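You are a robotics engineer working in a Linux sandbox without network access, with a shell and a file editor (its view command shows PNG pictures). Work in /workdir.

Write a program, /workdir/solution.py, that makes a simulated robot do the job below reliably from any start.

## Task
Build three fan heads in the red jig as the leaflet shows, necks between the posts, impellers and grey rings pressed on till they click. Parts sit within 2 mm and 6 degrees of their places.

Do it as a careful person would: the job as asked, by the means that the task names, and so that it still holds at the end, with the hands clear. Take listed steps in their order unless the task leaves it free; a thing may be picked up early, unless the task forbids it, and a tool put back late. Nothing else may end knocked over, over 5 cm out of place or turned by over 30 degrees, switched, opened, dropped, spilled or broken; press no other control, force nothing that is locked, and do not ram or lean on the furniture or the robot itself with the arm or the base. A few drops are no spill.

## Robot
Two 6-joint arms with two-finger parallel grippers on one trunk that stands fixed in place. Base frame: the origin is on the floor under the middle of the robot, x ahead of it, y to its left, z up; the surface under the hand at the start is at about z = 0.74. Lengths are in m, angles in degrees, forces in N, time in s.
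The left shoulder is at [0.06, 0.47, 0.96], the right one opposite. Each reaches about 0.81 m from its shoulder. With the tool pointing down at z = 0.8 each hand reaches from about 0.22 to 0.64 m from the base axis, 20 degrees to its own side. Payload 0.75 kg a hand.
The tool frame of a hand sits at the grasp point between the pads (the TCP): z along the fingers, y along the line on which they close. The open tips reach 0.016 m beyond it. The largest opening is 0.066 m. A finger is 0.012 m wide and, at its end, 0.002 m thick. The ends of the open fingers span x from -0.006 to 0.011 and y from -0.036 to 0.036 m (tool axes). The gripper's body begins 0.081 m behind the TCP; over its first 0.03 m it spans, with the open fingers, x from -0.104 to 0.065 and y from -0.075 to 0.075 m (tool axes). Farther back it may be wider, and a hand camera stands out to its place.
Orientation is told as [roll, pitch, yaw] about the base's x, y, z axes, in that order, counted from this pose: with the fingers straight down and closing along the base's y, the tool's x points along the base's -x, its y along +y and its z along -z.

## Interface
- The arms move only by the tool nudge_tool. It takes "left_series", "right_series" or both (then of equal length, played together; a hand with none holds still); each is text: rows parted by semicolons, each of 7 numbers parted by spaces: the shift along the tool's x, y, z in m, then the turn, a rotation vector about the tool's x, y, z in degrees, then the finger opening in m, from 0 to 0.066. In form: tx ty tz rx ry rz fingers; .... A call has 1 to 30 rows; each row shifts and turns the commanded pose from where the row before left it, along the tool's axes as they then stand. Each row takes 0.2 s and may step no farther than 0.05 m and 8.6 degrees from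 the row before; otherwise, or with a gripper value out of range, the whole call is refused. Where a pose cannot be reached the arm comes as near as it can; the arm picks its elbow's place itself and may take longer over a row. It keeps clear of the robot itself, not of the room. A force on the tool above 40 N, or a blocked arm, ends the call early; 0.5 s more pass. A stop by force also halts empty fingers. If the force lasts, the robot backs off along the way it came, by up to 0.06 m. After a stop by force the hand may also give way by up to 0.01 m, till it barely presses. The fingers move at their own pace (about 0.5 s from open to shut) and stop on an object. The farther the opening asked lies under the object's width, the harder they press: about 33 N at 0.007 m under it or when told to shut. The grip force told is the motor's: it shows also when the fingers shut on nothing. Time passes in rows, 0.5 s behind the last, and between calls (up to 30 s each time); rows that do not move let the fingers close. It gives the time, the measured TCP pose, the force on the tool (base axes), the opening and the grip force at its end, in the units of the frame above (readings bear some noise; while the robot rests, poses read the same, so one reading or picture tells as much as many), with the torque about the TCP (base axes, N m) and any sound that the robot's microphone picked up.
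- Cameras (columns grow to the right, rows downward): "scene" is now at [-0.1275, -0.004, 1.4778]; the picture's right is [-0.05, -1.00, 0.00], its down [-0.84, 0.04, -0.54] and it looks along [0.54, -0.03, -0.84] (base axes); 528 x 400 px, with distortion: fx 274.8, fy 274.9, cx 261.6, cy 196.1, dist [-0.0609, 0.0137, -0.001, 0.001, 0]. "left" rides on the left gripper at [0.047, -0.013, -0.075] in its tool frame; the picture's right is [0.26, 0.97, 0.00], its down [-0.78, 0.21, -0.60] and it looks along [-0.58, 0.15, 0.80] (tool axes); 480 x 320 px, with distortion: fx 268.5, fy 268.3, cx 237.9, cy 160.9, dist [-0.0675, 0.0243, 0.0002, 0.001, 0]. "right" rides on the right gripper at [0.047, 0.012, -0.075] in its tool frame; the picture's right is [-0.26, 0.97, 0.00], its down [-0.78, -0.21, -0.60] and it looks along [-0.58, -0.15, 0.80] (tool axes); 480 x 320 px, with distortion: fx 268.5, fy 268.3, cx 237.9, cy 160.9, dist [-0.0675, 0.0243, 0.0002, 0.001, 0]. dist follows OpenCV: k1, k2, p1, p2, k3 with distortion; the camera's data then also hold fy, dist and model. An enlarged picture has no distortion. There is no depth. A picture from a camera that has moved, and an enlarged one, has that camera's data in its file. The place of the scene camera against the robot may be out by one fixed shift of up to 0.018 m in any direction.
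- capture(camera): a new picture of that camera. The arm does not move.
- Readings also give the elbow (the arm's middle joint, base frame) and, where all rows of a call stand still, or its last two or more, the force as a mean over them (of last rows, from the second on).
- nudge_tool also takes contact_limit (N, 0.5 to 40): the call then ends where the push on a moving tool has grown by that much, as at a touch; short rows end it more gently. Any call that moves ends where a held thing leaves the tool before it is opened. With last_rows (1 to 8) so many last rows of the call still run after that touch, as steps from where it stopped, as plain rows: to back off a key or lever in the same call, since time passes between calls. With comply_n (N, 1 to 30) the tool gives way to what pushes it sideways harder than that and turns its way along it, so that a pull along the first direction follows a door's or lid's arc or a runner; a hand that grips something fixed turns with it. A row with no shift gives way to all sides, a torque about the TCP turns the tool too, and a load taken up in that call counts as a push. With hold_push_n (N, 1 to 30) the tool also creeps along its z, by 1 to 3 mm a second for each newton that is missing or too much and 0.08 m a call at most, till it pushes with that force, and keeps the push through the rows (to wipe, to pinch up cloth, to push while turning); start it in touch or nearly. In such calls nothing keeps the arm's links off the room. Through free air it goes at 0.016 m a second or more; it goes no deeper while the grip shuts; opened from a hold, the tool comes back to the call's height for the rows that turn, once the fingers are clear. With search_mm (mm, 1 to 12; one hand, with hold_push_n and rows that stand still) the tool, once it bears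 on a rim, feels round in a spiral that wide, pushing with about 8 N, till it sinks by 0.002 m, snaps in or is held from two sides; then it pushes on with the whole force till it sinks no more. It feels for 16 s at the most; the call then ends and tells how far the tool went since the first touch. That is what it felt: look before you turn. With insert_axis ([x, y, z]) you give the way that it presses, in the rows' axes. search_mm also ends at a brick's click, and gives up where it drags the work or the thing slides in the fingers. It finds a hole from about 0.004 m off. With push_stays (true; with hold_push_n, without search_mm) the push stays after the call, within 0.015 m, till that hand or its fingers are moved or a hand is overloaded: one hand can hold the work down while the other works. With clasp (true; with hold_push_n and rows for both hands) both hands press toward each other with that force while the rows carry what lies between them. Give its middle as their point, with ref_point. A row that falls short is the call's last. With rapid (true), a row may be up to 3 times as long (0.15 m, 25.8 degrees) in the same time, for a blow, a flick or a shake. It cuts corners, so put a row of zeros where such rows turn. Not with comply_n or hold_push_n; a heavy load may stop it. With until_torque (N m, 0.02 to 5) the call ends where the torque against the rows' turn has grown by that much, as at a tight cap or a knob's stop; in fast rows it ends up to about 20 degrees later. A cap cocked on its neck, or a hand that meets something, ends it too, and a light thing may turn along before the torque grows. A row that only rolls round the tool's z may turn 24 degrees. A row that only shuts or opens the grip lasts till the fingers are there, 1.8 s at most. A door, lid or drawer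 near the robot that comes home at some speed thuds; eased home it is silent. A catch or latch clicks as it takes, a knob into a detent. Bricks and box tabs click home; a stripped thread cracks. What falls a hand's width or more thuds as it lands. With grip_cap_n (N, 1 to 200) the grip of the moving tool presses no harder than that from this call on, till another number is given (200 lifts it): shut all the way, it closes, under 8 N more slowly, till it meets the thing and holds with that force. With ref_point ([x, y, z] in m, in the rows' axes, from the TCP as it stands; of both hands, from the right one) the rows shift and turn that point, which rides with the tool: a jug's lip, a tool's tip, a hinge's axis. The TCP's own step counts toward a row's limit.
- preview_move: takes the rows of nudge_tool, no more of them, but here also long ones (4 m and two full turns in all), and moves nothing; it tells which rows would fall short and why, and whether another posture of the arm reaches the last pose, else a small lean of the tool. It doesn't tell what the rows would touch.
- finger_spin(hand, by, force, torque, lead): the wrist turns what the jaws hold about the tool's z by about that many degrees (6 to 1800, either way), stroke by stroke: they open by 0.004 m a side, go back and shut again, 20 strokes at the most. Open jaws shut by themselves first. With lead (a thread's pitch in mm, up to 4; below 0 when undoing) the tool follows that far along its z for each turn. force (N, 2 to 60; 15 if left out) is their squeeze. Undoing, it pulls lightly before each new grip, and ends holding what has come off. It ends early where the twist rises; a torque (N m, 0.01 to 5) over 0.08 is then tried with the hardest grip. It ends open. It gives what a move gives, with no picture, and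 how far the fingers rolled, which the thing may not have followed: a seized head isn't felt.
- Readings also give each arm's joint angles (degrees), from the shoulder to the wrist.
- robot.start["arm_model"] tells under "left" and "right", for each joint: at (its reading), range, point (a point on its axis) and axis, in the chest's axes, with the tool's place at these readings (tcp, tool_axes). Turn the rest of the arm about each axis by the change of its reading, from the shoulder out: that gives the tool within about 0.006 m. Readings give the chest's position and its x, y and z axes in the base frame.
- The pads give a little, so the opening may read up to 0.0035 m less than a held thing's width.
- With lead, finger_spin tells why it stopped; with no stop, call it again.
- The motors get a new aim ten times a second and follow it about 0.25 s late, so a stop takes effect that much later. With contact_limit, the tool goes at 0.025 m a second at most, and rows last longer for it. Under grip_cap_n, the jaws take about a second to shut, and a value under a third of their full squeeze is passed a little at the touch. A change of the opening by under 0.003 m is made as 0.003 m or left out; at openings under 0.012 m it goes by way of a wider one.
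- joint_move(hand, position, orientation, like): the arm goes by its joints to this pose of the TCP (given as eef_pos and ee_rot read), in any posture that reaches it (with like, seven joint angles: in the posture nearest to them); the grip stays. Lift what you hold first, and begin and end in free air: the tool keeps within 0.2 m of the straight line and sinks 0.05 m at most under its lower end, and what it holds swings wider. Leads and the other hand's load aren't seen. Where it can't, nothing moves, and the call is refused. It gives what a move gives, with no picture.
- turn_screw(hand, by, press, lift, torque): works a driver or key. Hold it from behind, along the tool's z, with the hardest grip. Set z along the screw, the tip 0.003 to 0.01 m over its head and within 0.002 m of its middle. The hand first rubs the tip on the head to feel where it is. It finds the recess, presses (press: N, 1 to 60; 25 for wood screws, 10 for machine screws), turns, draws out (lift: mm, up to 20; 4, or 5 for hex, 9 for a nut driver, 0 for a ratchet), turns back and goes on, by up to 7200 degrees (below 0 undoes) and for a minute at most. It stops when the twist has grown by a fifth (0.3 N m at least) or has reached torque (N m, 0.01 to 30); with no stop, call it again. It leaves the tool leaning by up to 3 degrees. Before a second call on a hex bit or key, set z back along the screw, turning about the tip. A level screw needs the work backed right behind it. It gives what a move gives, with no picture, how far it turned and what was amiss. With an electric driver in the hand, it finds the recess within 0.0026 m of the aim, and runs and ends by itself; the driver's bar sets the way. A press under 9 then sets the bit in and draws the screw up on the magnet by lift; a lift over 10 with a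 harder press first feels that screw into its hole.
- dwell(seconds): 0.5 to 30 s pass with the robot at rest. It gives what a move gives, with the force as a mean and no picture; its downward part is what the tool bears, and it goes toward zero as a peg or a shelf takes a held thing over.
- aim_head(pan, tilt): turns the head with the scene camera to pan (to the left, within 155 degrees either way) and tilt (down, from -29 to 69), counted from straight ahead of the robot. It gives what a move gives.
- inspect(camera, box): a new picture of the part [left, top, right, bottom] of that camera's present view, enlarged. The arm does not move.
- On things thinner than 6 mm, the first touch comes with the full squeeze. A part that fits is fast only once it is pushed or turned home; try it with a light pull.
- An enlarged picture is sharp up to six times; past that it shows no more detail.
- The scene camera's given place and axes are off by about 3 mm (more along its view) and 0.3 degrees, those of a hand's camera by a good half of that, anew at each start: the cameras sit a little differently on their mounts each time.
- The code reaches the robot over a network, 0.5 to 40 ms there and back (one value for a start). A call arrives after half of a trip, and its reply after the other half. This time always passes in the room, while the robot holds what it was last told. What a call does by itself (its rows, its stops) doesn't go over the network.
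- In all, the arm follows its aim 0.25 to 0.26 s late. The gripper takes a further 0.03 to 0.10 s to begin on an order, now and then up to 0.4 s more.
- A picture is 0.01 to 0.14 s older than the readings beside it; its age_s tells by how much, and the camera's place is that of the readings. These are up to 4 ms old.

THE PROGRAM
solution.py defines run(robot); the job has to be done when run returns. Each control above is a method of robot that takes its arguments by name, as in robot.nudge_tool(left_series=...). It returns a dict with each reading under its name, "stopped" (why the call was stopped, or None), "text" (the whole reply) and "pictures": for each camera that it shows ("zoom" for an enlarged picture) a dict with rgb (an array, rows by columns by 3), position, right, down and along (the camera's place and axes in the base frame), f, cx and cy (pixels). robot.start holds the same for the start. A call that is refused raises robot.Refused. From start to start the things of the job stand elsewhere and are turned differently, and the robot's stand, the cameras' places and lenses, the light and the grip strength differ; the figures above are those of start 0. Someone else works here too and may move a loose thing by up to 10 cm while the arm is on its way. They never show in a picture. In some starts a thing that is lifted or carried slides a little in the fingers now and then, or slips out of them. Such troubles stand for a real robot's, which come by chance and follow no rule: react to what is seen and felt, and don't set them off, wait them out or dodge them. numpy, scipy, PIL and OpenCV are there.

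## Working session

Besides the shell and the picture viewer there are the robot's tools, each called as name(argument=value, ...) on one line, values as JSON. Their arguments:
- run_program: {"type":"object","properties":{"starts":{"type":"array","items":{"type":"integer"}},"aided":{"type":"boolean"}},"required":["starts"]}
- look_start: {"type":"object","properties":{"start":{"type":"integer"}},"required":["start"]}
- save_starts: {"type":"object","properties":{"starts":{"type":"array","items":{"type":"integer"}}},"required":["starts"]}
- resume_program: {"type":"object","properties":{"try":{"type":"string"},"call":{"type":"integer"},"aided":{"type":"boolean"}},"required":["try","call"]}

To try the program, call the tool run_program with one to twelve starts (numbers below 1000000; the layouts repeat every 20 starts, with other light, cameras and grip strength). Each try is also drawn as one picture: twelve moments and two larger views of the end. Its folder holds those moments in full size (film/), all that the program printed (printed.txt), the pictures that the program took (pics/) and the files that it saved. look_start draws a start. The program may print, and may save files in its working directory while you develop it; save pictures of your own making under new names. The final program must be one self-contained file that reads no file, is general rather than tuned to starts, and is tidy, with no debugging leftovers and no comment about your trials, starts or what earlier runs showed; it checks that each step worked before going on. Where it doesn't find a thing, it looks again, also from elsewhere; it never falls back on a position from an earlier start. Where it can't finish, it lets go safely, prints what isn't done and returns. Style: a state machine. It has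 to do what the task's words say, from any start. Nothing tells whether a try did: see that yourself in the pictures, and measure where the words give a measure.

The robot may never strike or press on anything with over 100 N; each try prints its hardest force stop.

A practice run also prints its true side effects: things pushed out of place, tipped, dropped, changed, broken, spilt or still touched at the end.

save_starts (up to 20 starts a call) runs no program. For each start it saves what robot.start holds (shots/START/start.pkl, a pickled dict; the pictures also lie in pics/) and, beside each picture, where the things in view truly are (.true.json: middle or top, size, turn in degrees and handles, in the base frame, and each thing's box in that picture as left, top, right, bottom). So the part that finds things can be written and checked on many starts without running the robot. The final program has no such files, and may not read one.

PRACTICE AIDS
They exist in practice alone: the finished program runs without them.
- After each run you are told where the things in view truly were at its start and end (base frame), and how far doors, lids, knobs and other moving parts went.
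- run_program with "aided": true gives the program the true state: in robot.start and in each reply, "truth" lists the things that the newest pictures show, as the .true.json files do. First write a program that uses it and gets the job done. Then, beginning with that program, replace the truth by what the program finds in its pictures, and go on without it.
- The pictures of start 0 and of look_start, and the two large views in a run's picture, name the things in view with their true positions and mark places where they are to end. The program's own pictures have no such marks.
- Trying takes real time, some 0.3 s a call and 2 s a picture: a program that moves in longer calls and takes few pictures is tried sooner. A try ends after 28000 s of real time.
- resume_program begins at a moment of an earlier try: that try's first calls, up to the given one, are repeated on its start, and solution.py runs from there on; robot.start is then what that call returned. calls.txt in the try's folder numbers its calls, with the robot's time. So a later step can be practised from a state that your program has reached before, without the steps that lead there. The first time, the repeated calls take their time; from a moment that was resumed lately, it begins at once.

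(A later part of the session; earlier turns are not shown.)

```bash
cd /workdir && cat src/a_geometry.py src/b_shapes.py src/d_arm.py
```

```text
from collections import Counter

import cv2
import numpy as np
from scipy.ndimage import gaussian_filter1d, maximum_filter1d
from scipy.optimize import least_squares
from scipy.spatial import ConvexHull
from scipy.spatial.transform import Rotation

UP = np.array([0.0, 0.0, 1.0])


# ---------------------------------------------------------------- geometry

def rotation(x=0.0, y=0.0, z=0.0):
    """Matrix of a rotation vector."""
    return cv2.Rodrigues(np.radians([x, y, z]))[0]


def wrapped(angle):
    return (angle + 180.0) % 360.0 - 180.0


def unit(v):
    return v / (np.linalg.norm(v, axis=-1, keepdims=True) + 1e-12)


def apart(a, b):
    """Level distance between two points."""
    return np.linalg.norm(np.subtract(a, b)[..., :2], axis=-1)


class Pose:
    """A place and a turn; `a @ b` chains poses or carries points."""

    def __init__(self, p=(0, 0, 0), R=np.eye(3)):
        self.p, self.R = np.array(p, float), R

    def __matmul__(self, other):
        if isinstance(other, Pose):
            return Pose(self @ other.p, self.R @ other.R)
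        return np.asarray(other, float) @ self.R.T + self.p

    def inverse(self):
        return Pose(-self.p @ self.R, self.R.T)

    def moved(self, step):
        """Shifted by step[:3] and turned about its own origin by step[3:], in the outer axes."""
        return Pose(self.p + step[:3], rotation(*step[3:]) @ self.R)

    def raised(self, height):
        return Pose(self.p + height * UP, self.R)

    def step_to(self, other):
        turn = Rotation.from_matrix(other.R @ self.R.T).as_rotvec(degrees=True)
        return np.r_[other.p - self.p, turn]

    @property
    def tilt(self):
        return np.degrees(np.arccos(np.clip(self.R[2, 2], -1, 1)))

    @property
    def yaw(self):
        return np.degrees(np.arctan2(self.R[1, 0] - self.R[0, 1], self.R[0, 0] + self.R[1, 1]))


class Tube:
    """A solid ring about the z axis."""

    def __init__(self, inner, outer, bottom, top):
        self.inner, self.outer, self.bottom, self.top = inner or -99.0, outer, bottom, top

    def distance(self, points):
        r, z = np.hypot(points[..., 0], points[..., 1]), points[..., 2]
        return np.maximum(np.maximum(r - self.outer, self.inner - r), np.maximum(z - self.top, self.bottom - z))

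    def blocks(self, eye, points, margin):
        """Which sight lines from the points to the eye pass through the solid, grown by margin."""
        ray = eye - points + 1e-9
        ends = (np.array([[self.bottom - margin], [self.top + margin]]) - points[:, 2]) / ray[:, 2]
        first, last = np.clip(np.sort(ends, axis=0), 0, 1)
        nearest = -(points[:, :2] * ray[:, :2]).sum(1) / (ray[:, :2] ** 2).sum(1)
        r = [np.hypot(*(points[:, :2] + t[:, None] * ray[:, :2]).T)
             for t in (np.clip(nearest, first, last), first, last)]
        return (last > first) & (r[0] < self.outer + margin) & (np.maximum(r[1], r[2]) > self.inner - margin)


class Hull:
    """The convex solid round some corners."""

    def __init__(self, corners):
        planes = np.unique(ConvexHull(corners).equations.round(6), axis=0)
        self.normals, self.offsets = planes[:, :3], planes[:, 3]

    def distance(self, points):
        return (points @ self.normals.T + self.offsets).max(-1)

    def blocks(self, eye, points, margin):
        outside = points @ self.normals.T + self.offsets - margin
        rate = (eye - points) @ self.normals.T + 1e-9
        crossing = -outside / rate
        first = np.where(rate < 0, crossing, 0).max(1).clip(0)
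        return first < np.where(rate > 0, crossing, 1).min(1).clip(None, 1)


def box(xs, ys, zs):
    return Hull([(x, y, z) for x in xs for y in ys for z in zs])


# An edge is a table with a row for each sample point.  CONTRAST is the change of colour on crossing
# it to the left of its direction (zero: any change).  It shows only to an eye toward which FACE
# points by a cosine of LEAST or more.
POINT, TANGENT, CONTRAST, FACE, LEAST = slice(0, 3), slice(3, 6), slice(6, 9), slice(9, 12), 12
BRIGHT, RED, BLUE, ANY = unit(np.array([[1.0, 1, 1], [1, -1, 0], [-1, 0, 1], [0, 0, 0]]))


def curve(points, contrast, wall=0, least=0.1):
    """An edge through the points.  With wall=1 (-1) the wall on its right (left) must face the eye."""
    points = np.asarray(points, float)
    tangents = unit(np.gradient(points, axis=0))
    face = wall * np.cross(tangents, UP) if wall else np.tile(UP, (len(points), 1))
    return np.c_[points, tangents, np.tile(contrast, (len(points), 1)), face, np.full(len(points), least)]


def circle(r, z, contrast, at=(0, 0), **sight):
    angles = np.linspace(0, 2 * np.pi, int(24 + 2.4 * r), endpoint=False)
    return curve(np.c_[at[0] + r * np.cos(angles), at[1] + r * np.sin(angles), z + 0 * angles], contrast, **sight)


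def line(a, b, contrast, spacing=2.5, **sight):
    count = max(3, int(np.linalg.norm(np.subtract(a, b)) / spacing))
    return curve(np.linspace(a, b, count + 2)[1:-1], contrast, **sight)


def carried(edges, pose):
    edges = edges.copy()
    edges[:, POINT] = pose @ edges[:, POINT]
    edges[:, TANGENT] = edges[:, TANGENT] @ pose.R.T
    edges[:, FACE] = edges[:, FACE] @ pose.R.T
    return edges


class Shape:
    """Solids, which hide things and stand in the way, and the edges by which the shape is seen."""

    def __init__(self, solids, edges):
        self.solids, self.edges = solids, np.vstack(edges)

    def distance(self, pose, points):
        local = pose.inverse() @ points
        return np.min([solid.distance(local) for solid in self.solids], axis=0)

    def hides(self, pose, eye, points, margin):
        back = pose.inverse()
        eye, points = back @ eye, back @ points
        return np.any([solid.blocks(eye, points, margin) for solid in self.solids], axis=0)


# ---------------------------------------------------------------- the things
# The world's origin is the middle seat of the jig, on the plate; x runs away from the posts.
# A part's origin is the middle of its foot.

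JIG_HEIGHT = 750.0
MAT, TRAY, POST_HEIGHT = -9.7, -6.2, 36.5
SEATS = [Pose((0, y, 0)) for y in (95, 0, -95)]
ROOM = [box((-900, 900), (-900, -640), (MAT, 900)), box((230, 900), (-220, 220), (MAT, 300))]  # side wall, leaflet


def jig_shape():
    solids, edges = [box((-61.85, 45.15), (-145.1, 145.1), (MAT, 0))], []
    corners = np.array([(45.15, -145.1, 0), (45.15, 145.1, 0), (-61.85, 145.1, 0), (-61.85, -145.1, 0)])
    for a, b in zip(corners, np.roll(corners, -1, axis=0)):
        edges += [line(a, b, RED, 4, wall=-1, least=0.02), line(a - 8.3 * UP, b - 8.3 * UP, RED, 4, wall=1)]
    edges += [circle(5.0, 1.4, -RED, (x, y)) for x in (34.2, -47.8) for y in (-47.55, 47.55)]
    for seat in SEATS:
        y = seat.p[1]
        edges += [circle(33.5, 3.95, BRIGHT, (0, y), wall=1, least=0.25)[::2],
                  circle(29.15, 3.0, -BRIGHT, (0, y), wall=-1, least=0.25)[::2]]
        solids += [box((-52, -36), (y + side * 9.5, y + side * 15.5), (0, POST_HEIGHT)) for side in (-1, 1)]
    return Shape(solids, edges)


def blade_edges():
    u = np.linspace(0.1, 0.9, 8)
    bow = u * (1 - u)
    lower = 8 + 13 * u, -54.9 + 8.3 * u - 14.4 * bow, 2.5 - 0.3 * u
    rim = 21 - 0.2 * u + 6.5 * bow, -46.6 * (1 - u), 2.3 + 9.3 * u
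    upper = 20.8 - 12.8 * u, -19.7 * u - 15.5 * bow, 11.6 - 0.4 * u
    return [curve(np.c_[r * np.cos(np.radians(a + turn)), r * np.sin(np.radians(a + turn)), z], -BRIGHT, least=least)
            for turn in np.arange(7) * 360 / 7 for (r, a, z), least in ((lower, 0.85), (rim, 0.1), (upper, 0.85))]


def finger_edge(side, opening, back, front, outer):
    """A point of a finger's front or rear edge, inside or outside, that far back from its tip."""
    x = 8.3 + 0.19 * back if front else -1.4 - 0.36 * back
    y = min(2.7 + 0.48 * back, 27.5) if outer else 0.1 * back
    return np.array([x, side * (opening / 2 + y), 16 - back])


def gripper_shape(opening):
    solids, edges = [], []
    for side in (-1, 1):
        corners = [finger_edge(side, opening, back, front, outer)
                   for back in (0, 52, 70) for front in (0, 1) for outer in (0, 1)]
        bulge = [finger_edge(side, opening, back, 1, outer) + (10, 0, 0) for back in (62, 80) for outer in (0, 1)]
        solids += [Hull(corners), Hull(corners[4:] + bulge)]
        for a, b, spacing in (((0, 1, 1), (30, 1, 1), 1.5), ((0, 0, 0), (0, 1, 0), 1), ((45, 0, 0), (0, 0, 0), 2)):
            edges.append(line(finger_edge(side, opening, *a), finger_edge(side, opening, *b),
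                              side * BRIGHT, spacing, least=-1))
    return Shape(solids, edges)


def gripper_skin(opening):
    """Points on those faces of the gripper that can meet something."""
    points = [np.linspace(finger_edge(side, opening, back, 0, outer), finger_edge(side, opening, back, 1, outer), 5)
              for side in (-1, 1) for outer in (0, 1) for back in np.arange(0, 8.1, 0.6) ** 2]
    points += [np.linspace((x, -y, z), (x, y, z), y // 3)
               for x, y, z in ((-104, 22, -94), (-114, 22, -120), (-85, 22, -100), (-25, 75, -73), (-45, 15, -85))]
    return np.vstack(points)


class Kind:
    """One kind of part.

    grip: radius and height at which the fingertips take it.  seated: the height of its foot in the
    finished head.  mouth: the height of its foot where it begins to engage; entry: where it begins to
    pass close by other parts.  period: the angle after which it looks the same, 0 if it is round.
    """

    def __init__(self, name, solids, edges, grip, seated, mouth, entry=0, period=0, clicks=False):
        self.name, self.shape, self.period, self.clicks = name, Shape(solids, edges), period, clicks
        self.grip_radius, self.grip_height = grip
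        self.seated, self.mouth, self.entry = seated, mouth, max(mouth, entry)
        self.leeway = np.clip((mouth - seated) / 2, 2.2, 3.2)
        self.radius = max(solid.outer for solid in solids if isinstance(solid, Tube))
        self.height = max(solid.top for solid in solids if isinstance(solid, Tube))
        self.outline = np.vstack([self.shape.edges[::3, POINT], self.shape.edges[::3, POINT] * (1, 1, 0)])
        self.opening = min(66.0, 2 * self.grip_radius + 10)
        self.upright = [rotation(z=yaw) for yaw in (np.arange(4) * period / 4 if 0 < period < 360 else [0])]
        self.aslant = [pose.R for turn in self.upright for pose in self.tilted(Pose(R=turn), 26)]

    def turned(self, pose, most=180):
        """The pose in all the turns that look different, up to so many degrees either way."""
        most = min(most, self.period / 2)
        return [pose @ Pose(R=rotation(z=yaw)) for yaw in np.arange(-most, most, 6.5)]

    def tilted(self, pose, *tilts):
        """The pose tilted about the part's middle, in all directions."""
        middle = Pose(UP * self.height / 2)
        return [pose @ middle @ Pose(R=rotation(*rotation(z=way) @ (tilt, 0, 0))) @ middle.inverse()
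                for tilt in tilts for way in range(0, 360, 45)]


JIG = jig_shape()
GRILLE = Kind("rear grille", [Tube(23.4, 28, 0, 12), Tube(23.4, 25.1, 12, 17), Tube(9.2, 12, 0, 11.3)],
              [circle(28.05, 11.9, BRIGHT), circle(25.2, 17, BRIGHT), circle(23.45, 17, -BRIGHT),
               circle(12, 11.9, BRIGHT), circle(9.2, 11.3, -BRIGHT)],
              grip=(28, 8.5), seated=0, mouth=4)
MOTOR = Kind("motor", [Tube(0, 9, 0, 19.4), Tube(0, 1.5, 20, 28)],
             [circle(8.55, 20, ANY), circle(3.6, 21, -BLUE)[::2], circle(1.2, 27.5, ANY)[::2],
              circle(9, 3.5, BRIGHT, wall=1, least=0.2), circle(9, 0.7, -BRIGHT, wall=1, least=0.2)],
             grip=(9, 16.3), seated=3, mouth=12)
IMPELLER = Kind("impeller", [Tube(0, 7.9, 0, 15), Tube(0, 22, 0, 1.7)], [circle(7.9, 15.5, ANY)] + blade_edges(),
                grip=(8, 12.6), seated=24.3, mouth=32, period=360 / 7, clicks=True)
BARREL = Kind("barrel", [Tube(23.35, 28.5, 5.5, 31), Tube(25.55, 28.5, 0, 35.6), box((-50.5, -28), (-9, 9), (10, 26))],
              [circle(28.6, 36, BRIGHT), circle(25.55, 35.6, -BRIGHT), circle(23.35, 30.9, -BRIGHT),
               circle(23.35, 5.5, -BRIGHT)[::2], line((-28, 9, 26), (-44, 9, 26), BRIGHT, 1),
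               line((-44, -9, 26), (-28, -9, 26), BRIGHT, 1)],
              grip=(28.5, 32), seated=12, mouth=17, entry=41, period=360)
CARRIER = Kind("circuit board carrier", [Tube(23.15, 25, 0, 7.9), Tube(0, 16.5, 0, 15.2)],
               [circle(25.1, 8.5, BRIGHT), circle(23.3, 8.5, -BRIGHT), circle(16.6, 16.5, BRIGHT),
                circle(15.2, 16.5, -BRIGHT)],
               grip=(16.5, 13), seated=43, mouth=48)
RING = Kind("grey ring", [Tube(21.85, 28.45, 5.2, 11.4), Tube(25.5, 28.45, 0, 11.8)],
            [circle(28.45, 12, BRIGHT), circle(21.85, 11.4, -BRIGHT), circle(21.85, 5.2, ANY)[::2]],
            grip=(28.4, 7.5), seated=48, mouth=51, clicks=True)
LEAFLET_ORDER = (GRILLE, MOTOR, IMPELLER, BARREL, CARRIER, RING)
SITS_ON = {MOTOR: GRILLE, IMPELLER: MOTOR, BARREL: GRILLE, CARRIER: BARREL, RING: BARREL}


# ---------------------------------------------------------------- the arms

FINGERS_DOWN = np.diag([-1.0, 1.0, -1.0])
GRIPPER_CORNERS = [(x, side * y, z) for side in (-1, 1) for x, y, z in (
    (-114, 22, -120), (-104, 22, -94), (-25, 75, -73), (60, 25, -70), (0, 36, 16), (50, 40, -200), (-50, 40, -200))]
STAND_FRONT, STAND_TOP = 215.0, 900.0  # the gripper keeps ahead of or above the robot's stand
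STIFFNESS = np.array([1.35, 4.5, 4.0, 1.06, 1.45, 0.6])  # N m to a degree


class Stopped(Exception):
    """The robot ended a move early."""


def leaning(heading, tilt):
    """Tool axes with the fingers pointing down and toward the heading, the camera on top."""
    return rotation(z=heading) @ rotation(y=-tilt) @ FINGERS_DOWN @ rotation(z=180)


class Arm:
    """One arm: where its tool truly is, and how to get it elsewhere on soft, sticky joints."""

    def __init__(self, robot, name):
        self.robot, self.name = robot, name
        self.side = 1 if name == "left" else -1
        self.shoulder = np.array([60.0, 470.0 * self.side, 960.0])
        place = np.array([47.0, -12.45 * self.side, -75.0])
        along = unit(np.array([0, 0, -9.6]) - place)
        right = unit(np.cross(along, UP))
        self.mount = Pose(place, np.c_[right, np.cross(along, right), along])
        self.base, self.offsets, self.drift = Pose(), np.zeros(6), Pose()
        self.home = self.backward(Pose((300, 470 * self.side, 1000), leaning(30 * self.side, 10)))
        self.trim, self.clicks = np.zeros(6), 0
        self.read(dict(robot.start, stopped=None, text=""))
        self.command, self.opening, self.in_step = self.joints.copy(), 66.0, False

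    # -- kinematics

    def forward(self, q):
        upper = rotation(z=q[0]) @ rotation(y=q[1])
        fore = upper @ rotation(y=q[2])
        R = fore @ rotation(z=q[3]) @ rotation(y=q[4]) @ rotation(z=q[5])
        return Pose(self.shoulder + upper @ (60, 0, 300) + fore @ (0, 0, 300) + R @ (0, 0, 199.8), R)

    def backward(self, pose):
        wrist = pose @ (0, 0, -199.8) - self.shoulder
        upper, crook = np.hypot(60, 300), np.arctan2(60, 300)
        bend = np.arccos(np.clip((wrist @ wrist - upper ** 2 - 300 ** 2) / (2 * upper * 300), -1, 1))
        lift = np.arctan2(np.hypot(*wrist[:2]), wrist[2]) - np.arctan2(300 * np.sin(bend), upper + 300 * np.cos(bend))
        q = np.degrees([np.arctan2(wrist[1], wrist[0]), lift - crook, bend + crook])
        M = (rotation(z=q[0]) @ rotation(y=q[1] + q[2])).T @ pose.R
        return np.r_[q, np.degrees([np.arctan2(M[1, 2], M[0, 2]), np.arccos(np.clip(M[2, 2], -1, 1)),
                                    np.arctan2(M[2, 1], -M[2, 0])])]

    def tool_at(self, q):
        return self.drift @ self.base @ self.forward(q + self.offsets)

    def joints_for(self, tool):
        return self.backward((self.drift @ self.base).inverse() @ tool) - self.offsets

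    @property
    def tool(self):
        return self.tool_at(self.joints)

    def jacobian(self, frame):
        """How a frame that rides on the tool shifts and turns with each joint."""
        here = self.tool @ frame
        return np.transpose([here.step_to(self.tool_at(self.joints + step) @ frame) for step in 0.01 * np.eye(6)]) / 0.01

    def reaches(self, tool):
        """Whether the arm can take that pose, clear of its stand and of the room."""
        q = self.joints_for(tool)
        if not (28 < q[2] < 155 and 10 < q[4] < 120 and abs(q[5]) < 170):
            return False
        corners = tool @ GRIPPER_CORNERS
        x, _, z = (self.base.inverse() @ corners).T
        return ((x > STAND_FRONT) | (z > STAND_TOP)).all() and all(solid.distance(corners).min() > 22 for solid in ROOM)

    def bearing(self, point):
        """The heading from the shoulder to a point."""
        x, y, _ = point - self.base @ self.shoulder
        return np.degrees(np.arctan2(y, x))

    def calibrate(self, sightings):
        """Fits the base's place and the joints' zeros to pairs of joint readings and true camera poses."""
        base = self.base

        def misses(x):
            self.base, self.offsets = base.moved(x[:6]), x[6:]
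            return np.concatenate([x / [20, 20, 2, 0.1, 0.1, 0.5, 1, 1, 1, 1.5, 1.5, 1.5]] + [
                camera.step_to(self.tool_at(q) @ self.mount) / [0.4, 0.4, 0.4, 0.12, 0.12, 0.12] for q, camera in sightings])

        self.drift = Pose()
        misses(least_squares(misses, np.r_[np.zeros(6), self.offsets], loss="soft_l1", f_scale=2).x)

    # -- talking to the robot

    def picture(self):
        return Picture(self.robot.capture(camera=self.name)["pictures"][self.name], self.tool @ self.mount)

    def read(self, reply):
        R = Rotation.from_euler("xyz", reply[self.name + "_ee_rot"], degrees=True).as_matrix() @ FINGERS_DOWN
        self.joints = self.backward(Pose(1000 * np.array(reply[self.name + "_eef_pos"]), R))
        self.width = 1000 * reply[self.name + "_width"]
        self.force = np.array(reply.get(self.name + "_mean force", reply[self.name + "_wrist_force"]))
        self.clicks += str(reply.get("heard")).count("snap")
        if reply["stopped"] or "out of reach" in reply["text"]:
            self.command, self.trim, self.in_step = self.joints.copy(), np.zeros(6), False
            raise Stopped(reply["stopped"] or "a pose was out of reach")

    def jump(self, q):
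        """Commands the joints outright, which also puts our record of the command in step with the robot's."""
        pose = self.forward(q)
        angles = Rotation.from_matrix(pose.R @ FINGERS_DOWN).as_euler("xyz", degrees=True)
        like = [-self.side * q[0], q[1], 0.0, q[2], -self.side * q[3], q[4], -self.side * q[5]]
        self.read(self.robot.joint_move(hand=self.name, position=(pose.p / 1000).tolist(),
                                        orientation=angles.tolist(), like=[float(angle) for angle in like]))
        self.command, self.in_step = q.copy(), True

    def rows(self, commands):
        """The steps between successive joint commands, each in the tool's axes."""
        poses = [self.forward(q) for q in commands]
        return np.array([Pose().step_to(before.inverse() @ after) for before, after in zip(poses, poses[1:])])

    def drive(self, *path, opening=None, rest=0):
        """Commands the joints along straight legs, then rests for some rows."""
        self.opening = self.opening if opening is None else opening
        commands = [self.command]
        for goal in path:
            steps = self.rows(np.linspace(commands[-1], goal, 9))
            count = 8 * np.linalg.norm(steps.reshape(-1, 2, 3), axis=2) / (45, 8)
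            commands += list(np.linspace(commands[-1], goal, int(count.max()) + 2)[1:])
        commands += commands[-1:] * rest
        rows = self.rows(commands)
        for first in range(0, len(rows), 30):
            series = "; ".join(" ".join("%.7f" % v for v in (*row[:3] / 1000, *row[3:], self.opening / 1000))
                               for row in rows[first:first + 30])
            self.read(self.robot.nudge_tool(**{self.name + "_series": series}))
            self.command = commands[min(first + 30, len(rows))]

    # -- moving in spite of sag and friction

    def lag(self, q, change):
        """How far the joints come to rest from their command, having moved by that change."""
        load = np.linalg.norm((self.forward(q).p - self.shoulder)[:2]) / 620
        sag = np.array([0, 1.3 * load, 0.6, 0, 0.1, 0])
        play = np.array([0.25, 0.8 * load, 0.38, 0.12, 0.15, 0.3])
        return sag - play * np.clip(change / [0.08, 0.1, 0.15, 0.15, 0.15, 0.2], -1, 1)

    def follow(self, path, **options):
        """Moves the joints through the readings."""
        self.drive(*[q - self.lag(q, q - before) + self.trim for before, q in zip([self.joints, *path], path)], **options)

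    def go(self, *tools, **options):
        """Moves the tool through poses close by."""
        self.follow([self.joints_for(tool) for tool in tools], **options)

    def route(self, goal, rise, stride):
        """Readings along the straight way to a goal, in an arch that lifts each pose by at least rise(pose)."""
        start, end = (tool.raised(rise(tool)) for tool in (self.tool, goal))
        first, last = self.joints_for(start), self.joints_for(end)
        count = int(max(np.abs(last - first).max() / 7.5, np.linalg.norm(end.p - start.p) / stride)) + 2
        path, places = np.linspace(first, last, count), np.linspace(start.p, end.p, count)
        heights = maximum_filter1d([p[2] + rise(Pose(p, self.tool_at(q).R)) for q, p in zip(path, places)], 3)
        places[:, 2] = np.minimum(np.maximum.accumulate(heights), np.maximum.accumulate(heights[::-1])[::-1])
        for q, place in zip(path, places):
            for _ in range(8):
                q[:3] = self.joints_for(Pose(place, self.tool_at(q).R))[:3]
        return [first, *path, last, self.joints_for(goal)]

    def error(self, frame, goal):
        return (self.tool @ frame).step_to(goal)

    def step(self, frame, goal, push=0.0, **options):
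        """One short move of a frame that rides on the tool, sparing the joints that would stick; push bears down."""
        slopes, weights = self.jacobian(frame), 1 / np.array([0.3, 0.3, 1, 0.5, 0.5, 2])
        matrix = np.vstack([slopes * weights[:, None], np.diag([1, 1, 1, 1, 1, 0.3])])
        wanted = np.r_[self.error(frame, goal) * weights, np.zeros(6)]
        change = np.linalg.lstsq(matrix, wanted, rcond=None)[0]
        if -0.7 < change[1] < 0:
            matrix[7, 1] = 1e3
            change = np.linalg.lstsq(matrix, wanted, rcond=None)[0]
        q = self.joints + change
        bend = -push * np.degrees(slopes[2] / 1000) / STIFFNESS
        self.drive(q - self.lag(q, change + bend) + self.trim + bend, **options)
        return q - self.joints

    def steer(self, frame, goal, level, height, tries=6):
        """Steps through free air till the frame is within those distances of the goal."""
        for attempt in range(tries + 1):
            error = self.error(frame, goal)
            if np.hypot(*error[:2]) < level and abs(error[2]) < height:
                return True
            if attempt < tries:
                self.trim = np.clip(self.trim + 0.3 * self.step(frame, goal).clip(-0.3, 0.3), -0.8, 0.8)
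        return False
```

```bash
cd /workdir && cat src/c_vision.py src/e_bench.py src/f_plan.py
```

```text
# ---------------------------------------------------------------- vision

class Picture:
    """A picture with its lens and the pose of its camera in the world."""

    def __init__(self, data, camera):
        self.rgb = data["rgb"].astype(np.float32)
        self.size = np.array(self.rgb.shape[1::-1])
        self.focal = np.array([data["f"], data.get("fy", data["f"])])
        self.centre = np.array([data["cx"], data["cy"]])
        self.distortion = data.get("dist", np.zeros(5))
        self.camera = camera

    def project(self, points):
        local = (np.asarray(points, float) - self.camera.p) @ self.camera.R
        x, y = (np.clip(local[..., i] / np.maximum(local[..., 2], 1.0), -1.5, 1.5) for i in (0, 1))
        k1, k2, p1, p2 = self.distortion[:4]
        r2 = x * x + y * y
        gain = 1 + k1 * r2 + k2 * r2 * r2
        return self.centre + self.focal * np.stack([x * gain + 2 * p1 * x * y + p2 * (r2 + 2 * x * x),
                                                    y * gain + 2 * p2 * x * y + p1 * (r2 + 2 * y * y)], -1)

    def contains(self, pixels, border=4):
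        return ((pixels > border) & (pixels < self.size - 1 - border)).all(-1)

    def scale(self, point):
        """Pixels to a millimetre at that point."""
        return self.focal[0] / max((point - self.camera.p) @ self.camera.R[:, 2], 1.0)

    def trace(self, edges, pose):
        """Pixels of the edge samples, and the directions to their left."""
        pixels = self.project(pose @ edges[:, POINT])
        along = unit(self.project(pose @ (edges[:, POINT] + 0.01 * edges[:, TANGENT])) - pixels)
        return pixels, along[:, ::-1] * [1, -1]

    def visible(self, shape, pose, others=()):
        """The samples of the shape's edges that nothing known hides from this camera."""
        edges, eye = carried(shape.edges, pose), self.camera.p
        points = edges[:, POINT]
        seen = (unit(eye - points) * edges[:, FACE]).sum(1) > edges[:, LEAST]
        seen &= self.contains(self.project(points))
        for other, where, margin in [(shape, pose, -0.3)] + [(*thing, 1.0) for thing in others]:
            if other.solids and seen.any():
                seen[seen] = ~other.hides(where, eye, points[seen], margin)
        return shape.edges[seen]

    def find_edges(self, pixels, normals, contrast, reach):
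        """Offset along each normal to the likeliest edge of the expected contrast, and its strength."""
        steps = np.arange(-reach - 3, reach + 3.1, 0.5)
        lines = pixels[:, None] + steps[:, None] * normals[:, None]
        sideways = normals[:, None, ::-1] * [1, -1]
        colours = np.mean([sample(self.rgb, lines + k * sideways) for k in (-1.3, 0, 1.3)], axis=0)
        response = answer(2 * gaussian_filter1d(colours, 1.5, axis=1, order=1), contrast[:, None])
        before, here, after = response[:, :-2], response[:, 1:-1], response[:, 2:]
        steps = steps[1:-1]
        merit = here * (here >= before) * (here > after) * (np.abs(steps) <= reach) * np.exp(-(steps / reach) ** 2)
        best = np.arange(len(pixels)), merit.argmax(1)
        bend = np.minimum(before[best] - 2 * here[best] + after[best], -1e-6)
        offsets = steps[best[1]] + np.clip(0.25 * (before[best] - after[best]) / bend, -0.5, 0.5)
        return offsets, here[best] * (merit[best] > 0) * self.contains(pixels, 2)

    def slopes(self, stride):
        """How the colours change across and down the picture, blurred to suit steps of that many pixels."""
        blurred = cv2.GaussianBlur(self.rgb, (0, 0), 0.6 + 0.5 * stride)
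        slopes = np.stack([cv2.Sobel(blurred, -1, 1, 0), cv2.Sobel(blurred, -1, 0, 1)], -1) * stride / 8
        slopes[[0, -1]] = slopes[:, [0, -1]] = 0
        return slopes

    def score(self, slopes, pixels, normals, contrast):
        """For each row of pixels, how well they lie on edges with these normals and contrasts."""
        u, v = np.clip(np.rint(pixels).astype(int), 0, self.size - 1).transpose(2, 0, 1)
        response = answer(np.einsum("snck,nk->snc", slopes[v, u], normals), contrast)
        return (response / (np.abs(response) + 10)).sum(1) / max(12, len(normals))

    def search(self, edges, poses, radius):
        """The best of the poses, with the shift in the picture, up to radius, that lays its edges on the picture's."""
        stride = max(1.0, radius / 20)
        slopes = self.slopes(stride)
        shifts = np.mgrid[-radius:radius + 0.1:stride, -radius:radius + 0.1:stride].reshape(2, -1).T
        edges = edges[::max(1, len(edges) // 150)]
        results = []
        for pose in poses:
            pixels, normals = self.trace(edges, pose)
            scores = self.score(slopes, pixels + shifts[:, None], normals, edges[:, CONTRAST])
            results.append((scores.max(), pose, shifts[scores.argmax()]))
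        return max(results, key=lambda result: result[0])[1:]

    def plain(self, places):
        """Which places have no edge near them."""
        edgy = np.linalg.norm(self.slopes(2.0), axis=(2, 3)) > 12
        near = cv2.distanceTransform(np.uint8(~edgy), cv2.DIST_L2, 3)
        return sample(near, self.project(places)[:, None])[:, 0] > 28 * self.scale(places.mean(0))

    def scan(self, shape, turns, places, spacing):
        """The best few poses, that far apart, for a shape among all the turns and places."""
        if not len(places):
            return []
        slopes, scores, counts = self.slopes(1.5), [], []
        for turn in turns:
            pose = Pose(places.mean(0), turn)
            edges = self.visible(shape, pose)
            counts.append([len(edges)])
            edges = edges[::max(1, len(edges) // 60)]
            points, normals = edges[:, POINT] @ pose.R.T, self.trace(edges, pose)[1]
            scores.append(np.concatenate([self.score(slopes, self.project(some[:, None] + points), normals, edges[:, CONTRAST])
                                          for some in np.array_split(places, 1 + len(places) // 500)]))
        scores = np.multiply(scores, counts) / max(1, np.max(counts))
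        poses, turns, scores = [], np.array(turns)[np.argmax(scores, 0)], np.max(scores, 0)
        while len(poses) < 6 and scores.max() > 0.15:
            best = scores.argmax()
            poses.append(Pose(places[best], turns[best]))
            scores[apart(places, places[best]) < spacing] = 0
        return poses


def grid(xs, ys, z, step):
    x, y = np.mgrid[xs[0]:xs[1]:step, ys[0]:ys[1]:step].reshape(2, -1)
    return np.c_[x, y, np.full(len(x), z)]


def given_camera(data):
    """The pose that the robot tells for a picture's camera, in its base frame."""
    return Pose(1000 * np.array(data["position"]),
                Rotation.from_matrix(np.c_[data["right"], data["down"], data["along"]]).as_matrix())


def sample(image, pixels):
    return cv2.remap(image, pixels.astype(np.float32), None, cv2.INTER_LINEAR, borderMode=cv2.BORDER_REPLICATE)


def answer(slopes, contrast):
    """How strongly slopes of colour show the expected contrast."""
    return np.where(contrast.any(-1), (slopes * contrast).sum(-1), np.linalg.norm(slopes, axis=-1))


class Fit:
    """The pose that lays a shape's edges on those in a picture.

    doubt: how far the guess may be out (three shifts, three turns about the world's axes).
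    radius: how far to search round the guess, and round each of the other starts.
    slack: how far an edge may still lie from its place after that search.
    match: the share of the edge samples in view that lie on an edge of the picture.
    proof: the same, but less so if fewer samples are in view than from straight above.
    """

    def __init__(self, picture, shape, guess, doubt, others=(), radius=0.0, starts=(), slack=1.3):
        self.picture, self.shape, self.guess, self.doubt = picture, shape, guess, np.array(doubt, float)
        self.pose, self.match, self.count = guess, 0.0, 0
        edges = picture.visible(shape, guess, others)
        if len(edges) < 12:
            return
        scale = picture.scale(guess.p)
        if radius:
            self.pose, shift = picture.search(edges, [guess, *starts], radius * scale)
            pixels, normals = picture.trace(edges, self.pose)
            self.adjust(edges, pixels + shift, normals, np.ones(len(edges)), 20.0)
        for reach in np.geomspace(max(2.5, slack * scale), max(1.5, 0.5 * scale), 3 if slack < 2 else 7):
            edges = picture.visible(shape, self.pose, others)
            if len(edges) < 12:
                return
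            pixels, normals = picture.trace(edges, self.pose)
            offsets, strength = picture.find_edges(pixels, normals, edges[:, CONTRAST], reach)
            misses = self.adjust(edges, pixels + offsets[:, None] * normals, normals,
                                 np.clip(strength / 3 - 0.3, 0, 1.5), reach / 4)
        self.edges, self.count = edges, len(edges)
        self.agrees = (np.abs(misses) < max(0.7, 0.2 * scale)) & (strength > 2)
        self.match = self.agrees.mean()

    @property
    def proof(self):
        from_above = (self.shape.edges[:, FACE] @ UP > self.shape.edges[:, LEAST]).sum()
        return self.match * min(1.0, self.count / from_above)

    def adjust(self, edges, targets, normals, weights, spread):
        """Robust Gauss-Newton steps toward the found edges; returns the misses in pixels."""
        def misses(pose):
            return ((self.picture.project(pose @ edges[:, POINT]) - targets) * normals).sum(1)

        for _ in range(4):
            miss = misses(self.pose)
            slopes = np.transpose([misses(self.pose.moved(step)) - miss for step in 1e-3 * np.eye(6)]) / 1e-3
            weighted = slopes.T * weights / (1 + (miss / spread) ** 2)
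            self.firmness = weighted @ slopes
            pull = weighted @ miss + self.guess.step_to(self.pose) / self.doubt ** 2
            self.pose = self.pose.moved(-np.linalg.solve(self.firmness + np.diag(self.doubt ** -2.0), pull))
        return misses(self.pose)


def fit_anyhow(picture, kind, guess, doubt, others, enough, radius=0.0, turn=0.0):
    """Fits a part round the guess, then round other places and tilts till the match is good enough."""
    best = Fit(picture, kind.shape, guess, doubt, others, radius, kind.turned(guess, turn))
    for reach, tilts in ((4, [8]), (12, [15, 28])):
        if best.match < enough:
            starts = kind.turned(guess, max(turn, 26)) + kind.tilted(best.pose, *tilts)
            fit = Fit(picture, kind.shape, guess, [5, 5, 4, 10, 10, 10], others, max(reach, radius), starts, 2.5)
            best = fit if fit.match > best.match + 0.16 else best
    return best


def triangulate(views, kind, guess):
    """The pose of a part that agrees best with pictures from several sides, and the proof for it.

    views: pairs of a picture and the things that may hide the part in it.
    """
    pose = max((fit_anyhow(picture, kind, guess, [4, 4, 6, 3, 3, 10], others, 0.7, 6, 180) for picture, others in views),
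               key=lambda fit: fit.proof).pose
    for radius, doubt in ((6, [3, 3, 5, 4, 4, 5]), (1, [1, 1, 2, 2, 2, 2]), (1, [1, 1, 0.5, 0.5, 0.5, 1])):
        fits = [Fit(picture, kind.shape, pose, doubt, others, radius) for picture, others in views]
        good = [fit for fit in fits if fit.match > 0.4]
        if not good:
            return guess, 0.0
        firmness = sum(fit.firmness for fit in good) + np.diag(np.array(doubt, float) ** -2)
        pose = pose.moved(np.linalg.solve(firmness, sum(fit.firmness @ pose.step_to(fit.pose) for fit in good)))
    return pose, np.median([fit.proof for fit in fits])


# ---------------------------------------------------------------- the bench

class Part:
    """A part: loose while it has no seat, and done once it is checked to be home."""

    def __init__(self, kind, pose):
        self.kind, self.pose, self.seat = kind, pose, None
        self.clicked = self.done = False
        self.misses = 0

    @property
    def thing(self):
        return self.kind.shape, self.pose


class Bench:
    """What stands on the bench, as the scene camera and the hands have seen it."""

    def __init__(self, robot):
        self.robot, self.parts, self.free_places = robot, [], np.zeros((0, 3))
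        self.wide = self.camera = self.base = None
        self.mirages, self.last_seen = [], {}

    def things(self, near, but=None, within=150):
        """Shapes and poses of the jig and of the parts near a point."""
        return [(JIG, Pose())] + [part.thing for part in self.parts
                                  if part is not but and apart(part.pose.p, near) < within]

    def rise(self, points, floor, but=None):
        """How far the points have to rise to pass well over the floor's height and all that stands below them."""
        floors = np.where((self.base.inverse() @ points)[:, 0] > STAND_FRONT, floor, STAND_TOP - JIG_HEIGHT)
        outlines = [seat @ [(-44, y, POST_HEIGHT) for y in (-12, 12)] for seat in SEATS]
        for outline in outlines + [part.pose @ part.kind.outline for part in self.parts if part is not but]:
            over = apart(points[:, None], outline).min(1) < 24
            floors[over] = np.maximum(floors[over], outline[:, 2].max())
        return max(0.0, (floors + 16 - points[:, 2]).max())

    def zoom(self, corners):
        """An enlarged picture that holds the corners, with its camera's pose in the base frame."""
        pixels, size = self.wide.project(corners), self.wide.size
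        middle, half = (pixels.min(0) + pixels.max(0)) / 2, size / 2 * (np.ptp(pixels, axis=0) / size).max()
        middle = np.clip(middle, half, size - half)
        frame = [int(v) for v in np.r_[middle - half, middle + half]]
        data = self.robot.inspect(camera="scene", box=frame)["pictures"]["zoom"]
        return Picture(data, given_camera(data))

    def find_jig(self, pan, tilt):
        """Aims the head and places the scene camera and the robot's base in the world."""
        self.robot.aim_head(pan=pan, tilt=tilt)
        data = self.robot.capture(camera="scene")["pictures"]["scene"]
        self.wide = Picture(data, given_camera(data))
        turns = [rotation(z=yaw) for yaw in range(-24, 25, 8)]
        for guess in self.wide.scan(JIG, turns, grid((330, 760), (-260, 260), JIG_HEIGHT, 5), 60)[:3]:
            picture = self.zoom(guess @ [(x, y, 0) for x in (-100, 100) for y in (-200, 200)])
            fit = Fit(picture, JIG, guess, [20, 20, 10, 0.2, 0.2, 8], radius=10, slack=6)
            if fit.match > 0.55:
                self.camera = fit.pose.inverse() @ picture.camera
                self.base = Pose(np.r_[fit.pose.p[:2], JIG_HEIGHT], rotation(z=fit.pose.yaw)).inverse()
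                return True
        return False

    def survey(self):
        """Notes where there is room to stand a part, and returns the likeliest of the parts that are lacking."""
        sightings, free = [], []
        for x in (220, 500):
            for y in range(-660, 400, 240):
                picture = self.zoom([(x + dx, y + dy, JIG_HEIGHT) for dx in (-30, 330) for dy in (-40, 280)])
                picture.camera = self.camera
                places = self.base @ grid((x, x + 280), (y, y + 240), JIG_HEIGHT + TRAY, 2.5)
                plain = picture.plain(places)
                free.append(places[plain])
                sightings += self.sight_parts(picture, places[~plain])
        self.free_places, self.mirages, found = np.vstack(free), [], []
        for _, kind, pose in sorted(sightings, key=lambda sighting: -sighting[0]):
            clear = all(apart(pose.p, part.pose.p) > kind.radius + part.kind.radius - 8 for part in self.parts + found)
            if clear and self.lacks(kind) > sum(part.kind is kind for part in found):
                found.append(Part(kind, pose))
                self.last_seen.setdefault(kind, pose.p)
        return found

    def sight_parts(self, picture, places):
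        for kind in filter(self.lacks, LEAFLET_ORDER):
            for guess in picture.scan(kind.shape, kind.upright, places, 25):
                fit = Fit(picture, kind.shape, guess, [5, 5, 1.5, 0.3, 0.3, 10], radius=3, starts=kind.turned(guess))
                if fit.match > 0.55:
                    yield fit.match, kind, fit.pose

    def sight_stray(self, picture, kind, middle, gripper):
        """A part not yet known in a view from above, be it level or aslant, on the bench or on other things."""
        things, fits = self.things(middle, within=220), []
        for z in (TRAY, 8, 24, 42, 58):
            places = middle * (1, 1, 0) + grid((-120, 120), (-120, 120), z, 2)
            borne = np.min([shape.distance(pose, places) for shape, pose in things], axis=0) < kind.radius
            seen = picture.contains(picture.project(places), 20) & ~picture.plain(places)
            places = places[seen & (borne | (z < 10)) & self.unexplained(kind, places)]
            turns = kind.upright + kind.aslant * (z > TRAY)
            fits += [Fit(picture, kind.shape, guess, [5, 5, 6, 6, 6, 10], things + [gripper], 3, slack=2.5)
                     for guess in picture.scan(kind.shape, turns, places, 15)]
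        fits = [fit_anyhow(picture, kind, fit.pose, fit.doubt, things + [gripper], 0.7, 3, 180)
                for fit in sorted(fits, key=lambda fit: -fit.proof)[:6]]
        fits = [fit for fit in fits if fit.proof > 0.45 and self.unexplained(kind, fit.pose.p)]
        return Part(kind, max(fits, key=lambda fit: fit.proof).pose) if fits else None

    def unexplained(self, kind, places, but=None):
        """At which places a sighting is not merely that of a known part.  Any part has details like a motor's."""
        fresh = np.ones(places.shape[:-1], bool)
        for part in self.parts + self.mirages:
            distance, rise = apart(places, part.pose.p), np.abs(places[..., 2] - part.pose.p[2])
            if part is not but and kind is MOTOR:
                fresh &= distance > part.kind.radius + 5
            elif part is not but and part.kind is kind:
                fresh &= (distance > kind.radius / 2) | (rise > kind.height - 2)
        return fresh

    def lacks(self, kind):
        return len(SEATS) - sum(part.kind is kind for part in self.parts)

    def free_spots(self, part):
        """A few clear places between the arms to stand a part on."""
        places, spots = self.free_places, []
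        for place in places[np.argsort(apart(places, self.base @ (345, 0, 0)))[:6000:15]]:
            clear = (apart(places, place) < 30).sum() > 0.97 * np.pi * (30 / 2.5) ** 2
            alone = all(apart(other.pose.p, place) > 100 for other in self.parts if other is not part)
            if clear and alone and all(apart(spot.p, place) > 45 for spot in spots):
                spots.append(Pose((*place[:2], MAT)))
        return spots[:5]

    def lose(self, part):
        """Notes that a part is no longer where it was."""
        self.parts.remove(part)
        self.last_seen[part.kind] = part.pose.p

    def in_seat(self, seat, kind):
        return next((part for part in self.parts if part.seat == seat and part.kind is kind), None)

    def missing(self, seats):
        """The kinds and seats still to be done, in the leaflet's order."""
        done = [(part.kind, part.seat) for part in self.parts if part.done]
        return [(kind, seat) for kind in LEAFLET_ORDER for seat in seats if (kind, seat) not in done]


# ---------------------------------------------------------------- planning

GRIP_POINT = np.array([1.0, 0.0, 15.0])
TILTS, HEADINGS = (21, 26, 30, 33, 36, 39, 42, 45), np.arange(-180, 180, 4)


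def holding(kind, pose, heading, tilt):
    """The tool's pose when it holds a part that stands there.  A barrel's headings count from its own x."""
    R = pose.R @ leaning(heading - (0 if kind is BARREL else pose.yaw), tilt)
    return Pose(pose @ (0, 0, kind.grip_height) - R @ GRIP_POINT, R)


def holds(arm, kind, pose, things):
    """Tables by tilt and heading: how awkward it is for the arm to hold a part there, and its wrist's roll."""
    skin = np.vstack([gripper_skin(kind.opening), gripper_skin(2 * kind.grip_radius)])
    costs, rolls = np.full((len(TILTS), len(HEADINGS)), np.inf), np.zeros((len(TILTS), len(HEADINGS)))
    for i, j in np.ndindex(costs.shape):
        tool = holding(kind, pose, HEADINGS[j], TILTS[i])
        if not (arm.reaches(tool) and arm.reaches(Pose((*tool.p[:2], 115), tool.R))):
            continue
        q = arm.joints_for(tool)
        cost = abs(TILTS[i] - 30) / 6 + ((abs(q[5]) - 145) / 50) ** 2 + max(0, 55 - q[2]) ** 2 / 150
        points = tool @ skin
        margins = 0.1 * np.linalg.norm(points - tool @ GRIP_POINT, axis=1).clip(10, 120)
        gaps = [shape.distance(where, points) for shape, where in things] + [points[:, 2] - min(pose.p[2], TRAY)]
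        room = (gaps / margins).min()
        if room > 0.2:
            costs[i, j], rolls[i, j] = cost + 3 / room, q[5]
    return np.array([costs, rolls])


class Carry:
    """How one arm takes a part to a goal: its seat, or a place where it is taken up anew."""

    def __init__(self, arm, part, goal, seat, starts, ends):
        self.arm, self.part, self.goal, self.seat = arm, part, goal, seat
        self.origin, self.failures = (part.pose, part.seat), 0
        swings = np.abs(starts[1][:, :, None] - ends[1][:, None])
        costs = starts[0][:, :, None] + ends[0][:, None] + np.maximum(0, swings - 100) / 12
        if part.kind is BARREL:
            over_neck = np.abs(np.abs(HEADINGS) - 90) < 30
            costs += np.where(np.eye(len(HEADINGS)), 2 * over_neck, np.inf)
        i, j, k = np.unravel_index(costs.argmin(), costs.shape)
        self.cost, self.tilt, self.first_heading, self.last_heading = costs[i, j, k], TILTS[i], HEADINGS[j], HEADINGS[k]

    @property
    def first_tool(self):
        return holding(self.part.kind, self.part.pose, self.first_heading, self.tilt)

    @property
    def last_tool(self):
        return holding(self.part.kind, self.goal, self.last_heading, self.tilt)

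    def turn_back(self):
        """Makes the place that the part came from the goal."""
        (self.goal, self.seat), self.last_heading = self.origin, self.first_heading


def plan_carry(bench, arms, part, seat):
    """The best next carry to bring a part to a seat, or None."""
    def ways(pose):
        return [holds(arm, part.kind, pose, bench.things(pose.p, part, 210)) for arm in arms]

    def cheapest(goal, seat, starts, ends):
        return min((Carry(arm, part, goal, seat, *pair) for arm, *pair in zip(arms, starts, ends)), key=lambda c: c.cost)

    goal = SEATS[seat].raised(part.kind.seated)
    starts, ends = ways(part.pose), ways(goal)
    best = cheapest(goal, seat, starts, ends)
    for count, spot in enumerate(bench.free_spots(part)):
        if best.cost < (16 if count else 8) or np.isinf([start[0] for start in starts]).all():
            break
        straight = ways(spot)
        for yaw in range(-96, 97, 12) if part.kind is BARREL else [0]:
            middles = np.roll(straight, -yaw // 4, axis=-1)
            carry = cheapest(Pose(spot.p, rotation(z=yaw)), None, starts, middles)
            carry.cost += 3 + cheapest(goal, seat, middles, ends).cost
            best = min(best, carry, key=lambda c: c.cost)
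    return best if np.isfinite(best.cost) else None
```

```bash
cd /workdir && cat dev/ed.py dev/mk.sh dev/lg.sh dev/calls.py dev/fits.py dev/x5.py; ls runs | tail -12
```

```text
def sub(f,a,b):
    f='/workdir/src/'+f; s=open(f).read(); assert s.count(a)==1,(f,a,s.count(a)); open(f,'w').write(s.replace(a,b))
#!/bin/sh
cd /workdir; cat src/[a-m]_*.py dev/log.py "$@" > solution.py
#!/bin/sh
# lg.sh RUN FROM TO : log lines without the jig fits
awk -v a=$2 -v b=$3 '$1>=a && $1<=b' /workdir/runs/$1/log.txt | grep -v "fit jig\|stops so far" | cut -c1-${4:-150}
"""calls.py RUN FROM TO"""
import pickle,sys,numpy as np
np.set_printoptions(linewidth=200,suppress=True,precision=1)
for n,t,o in pickle.load(open('/workdir/runs/'+sys.argv[1]+'/log.pkl','rb')):
    if n in('nudge_tool','joint_move') and int(sys.argv[2])<=o['n']<=int(sys.argv[3]):
        h=t.get('hand') or ('left' if 'left_series' in t else 'right')
        print(o['n'],h[0],np.array(o[h+'_eef_pos'])*1000,o[h+'_ee_rot'],'w%.1f'%(1000*o[h+'_width']),'f',o[h+'_wrist_force'],np.delete(o[h+'_joint angles'],2),t.get(h+'_series','').count(';')+1)
"""fits.py RUN n1,n2,... [cols scale]: overlays of logged fits at those call numbers"""
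exec(open('/workdir/dev/dl.py').read())
def load(run):
    L=pickle.load(open(run+'/log.pkl','rb')); P={o['n']:o for n,t,o in L if n in('capture','inspect')}
    return L,P
def pose(t): return Pose(t[1],t[2])
def picture(P,o):
    d=dict(list(P[o['n']]['pictures'].values())[0]); d['rgb']=cv2.imdecode(d['rgb'],1); return Picture(d,pose(o['camera']))
if __name__=='__main__':
    L,P=load(sys.argv[1]); ims=[]; k=float(sys.argv[4]) if len(sys.argv)>4 else 1
    for c in map(int,sys.argv[2].split(',')):
        c=min(P,key=lambda n:abs(n-c)); F=[o for n,t,o in L if n=='fit' and o['n']==c]
        F=[f for f in F if 'best' not in sys.argv or f is max(F,key=lambda f:f['match']*(f['count']>40)*(f['doubt'][3]!=.3))]
        if not F:
            im=cv2.resize(cv2.imdecode(list(P[c]['pictures'].values())[0]['rgb'],1)[...,::-1],None,fx=k,fy=k)
        else:
            pic=picture(P,F[0]); im=cv2.resize(pic.rgb[...,::-1],None,fx=k,fy=k,interpolation=cv2.INTER_CUBIC).clip(0,255).astype(np.uint8)
        for o in F:
            if not o['count']: continue
            pic.camera=pose(o['camera'])
            for u,g in zip(pic.project(pose(o['pose'])@o['edges'][:,POINT]),o['agrees']): cv2.circle(im,tuple(np.round(((u+.5)*k-.5)*16).astype(int)),10,(0,255,0) if g else (0,0,255),-1,cv2.LINE_AA,4)
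        im=np.ascontiguousarray(im); cv2.putText(im,str(c),(4,16),0,.55,(0,255,255),1); ims.append(im)
    sheet(ims,int(sys.argv[3]) if len(sys.argv)>3 else 3)
def traced(name):
    f = getattr(Job, name)
    def g(s, *a, **k):
        NOW['state'] = name; c = s.carry
        if name == 'approach': x = (s.arm.name, s.part.kind.name, s.part.pose.p, 'seat', c.seat, 't%d h%d/%d c%.0f' % (c.tilt, c.first_heading, c.last_heading, c.cost))
        elif name == 'lift': x = ('w', s.arm.width, 'e', s.arm.error(FINGERTIPS, c.first_tool @ FINGERTIPS))
        elif name == 'lower': x = (s.arm.error(s.held, s.target.raised(s.part.kind.mouth)),)
        else: x = ()
        say(name.upper(), *x); p = s.part
        r = f(s, *a, **k)
        if name == 'verify' and p.seat is not None: say('   SEATED', p.kind.name, p.seat, p.done, p.pose.p - SEATS[p.seat].raised(p.kind.seated).p)
        if name == 'gauge' or name == 'search' and r.__name__ == 'gauge': say('   POSE', name, s.part.kind.name, s.part.pose.p, 'tilt %.0f yaw %.0f' % (s.part.pose.tilt, s.part.pose.yaw), s.part in s.bench.parts, s.part.seat, s.part.done)
        if name == 'survey': say('   FOUND', len(s.bench.parts), Counter(p.kind.name[-4:] for p in s.bench.parts if p.seat is None), [(k.name, p.round()) for k, p in s.lookouts[:2]])
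        return r
    g.__name__ = name; setattr(Job, name, g)
for n in dir(Job):
    if n in 'begin calibrate survey look_again approach grasp lift transport put_down align lower press settle release verify lose_sight recover abandon inspect finish search gauge upright'.split(): traced(n)
_sb = Job.setback
def _setback(s, what, state): say('### SETBACK', what); return _sb(s, '[%d] %s' % (NOW['n'], what), state)
Job.setback = _setback
_w = Job.watch
def _watch(s, *a, **k):
    h = s.held; r = _w(s, *a, **k); t = s.arm.tool
    say('    watch', r, 'slide', (t @ h).step_to(t @ s.held), *(('at', Pose(s.target.p + s.part.kind.seated * UP, s.target.R).step_to(s.part.pose), 'f', s.arm.force) if s.target and NOW['state'] not in ('lift', 'put_down') else ()))
    return r
Job.watch = _watch
_st = Arm.step
def _step(s, frame, goal, push=0.0, **k):
    r = _st(s, frame, goal, push, **k)
    if push: say('    push', push, 'f', s.force)
    return r
Arm.step = _step
_tri = triangulate
def triangulate(views, kind, guess):
    r = _tri(views, kind, guess); say('    triangulate', len(views), r[0].p, 'tilt %.0f proof %.2f' % (r[0].tilt, r[1])); return r
def run(robot):
    t=time.time()
    try: Job(Logged(robot)).run()
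    except Exception: traceback.print_exc(file=sys.stdout)
    save(); print('real %.0f cpu %.0f calls %d'%(time.time()-t,time.process_time(),NOW['n']))
021_start46
021_start47
021_start48
021_start49
022_start48
023_start46
024_start50
024_start53
024_start54
024_start55
024_start56
024_start57
```

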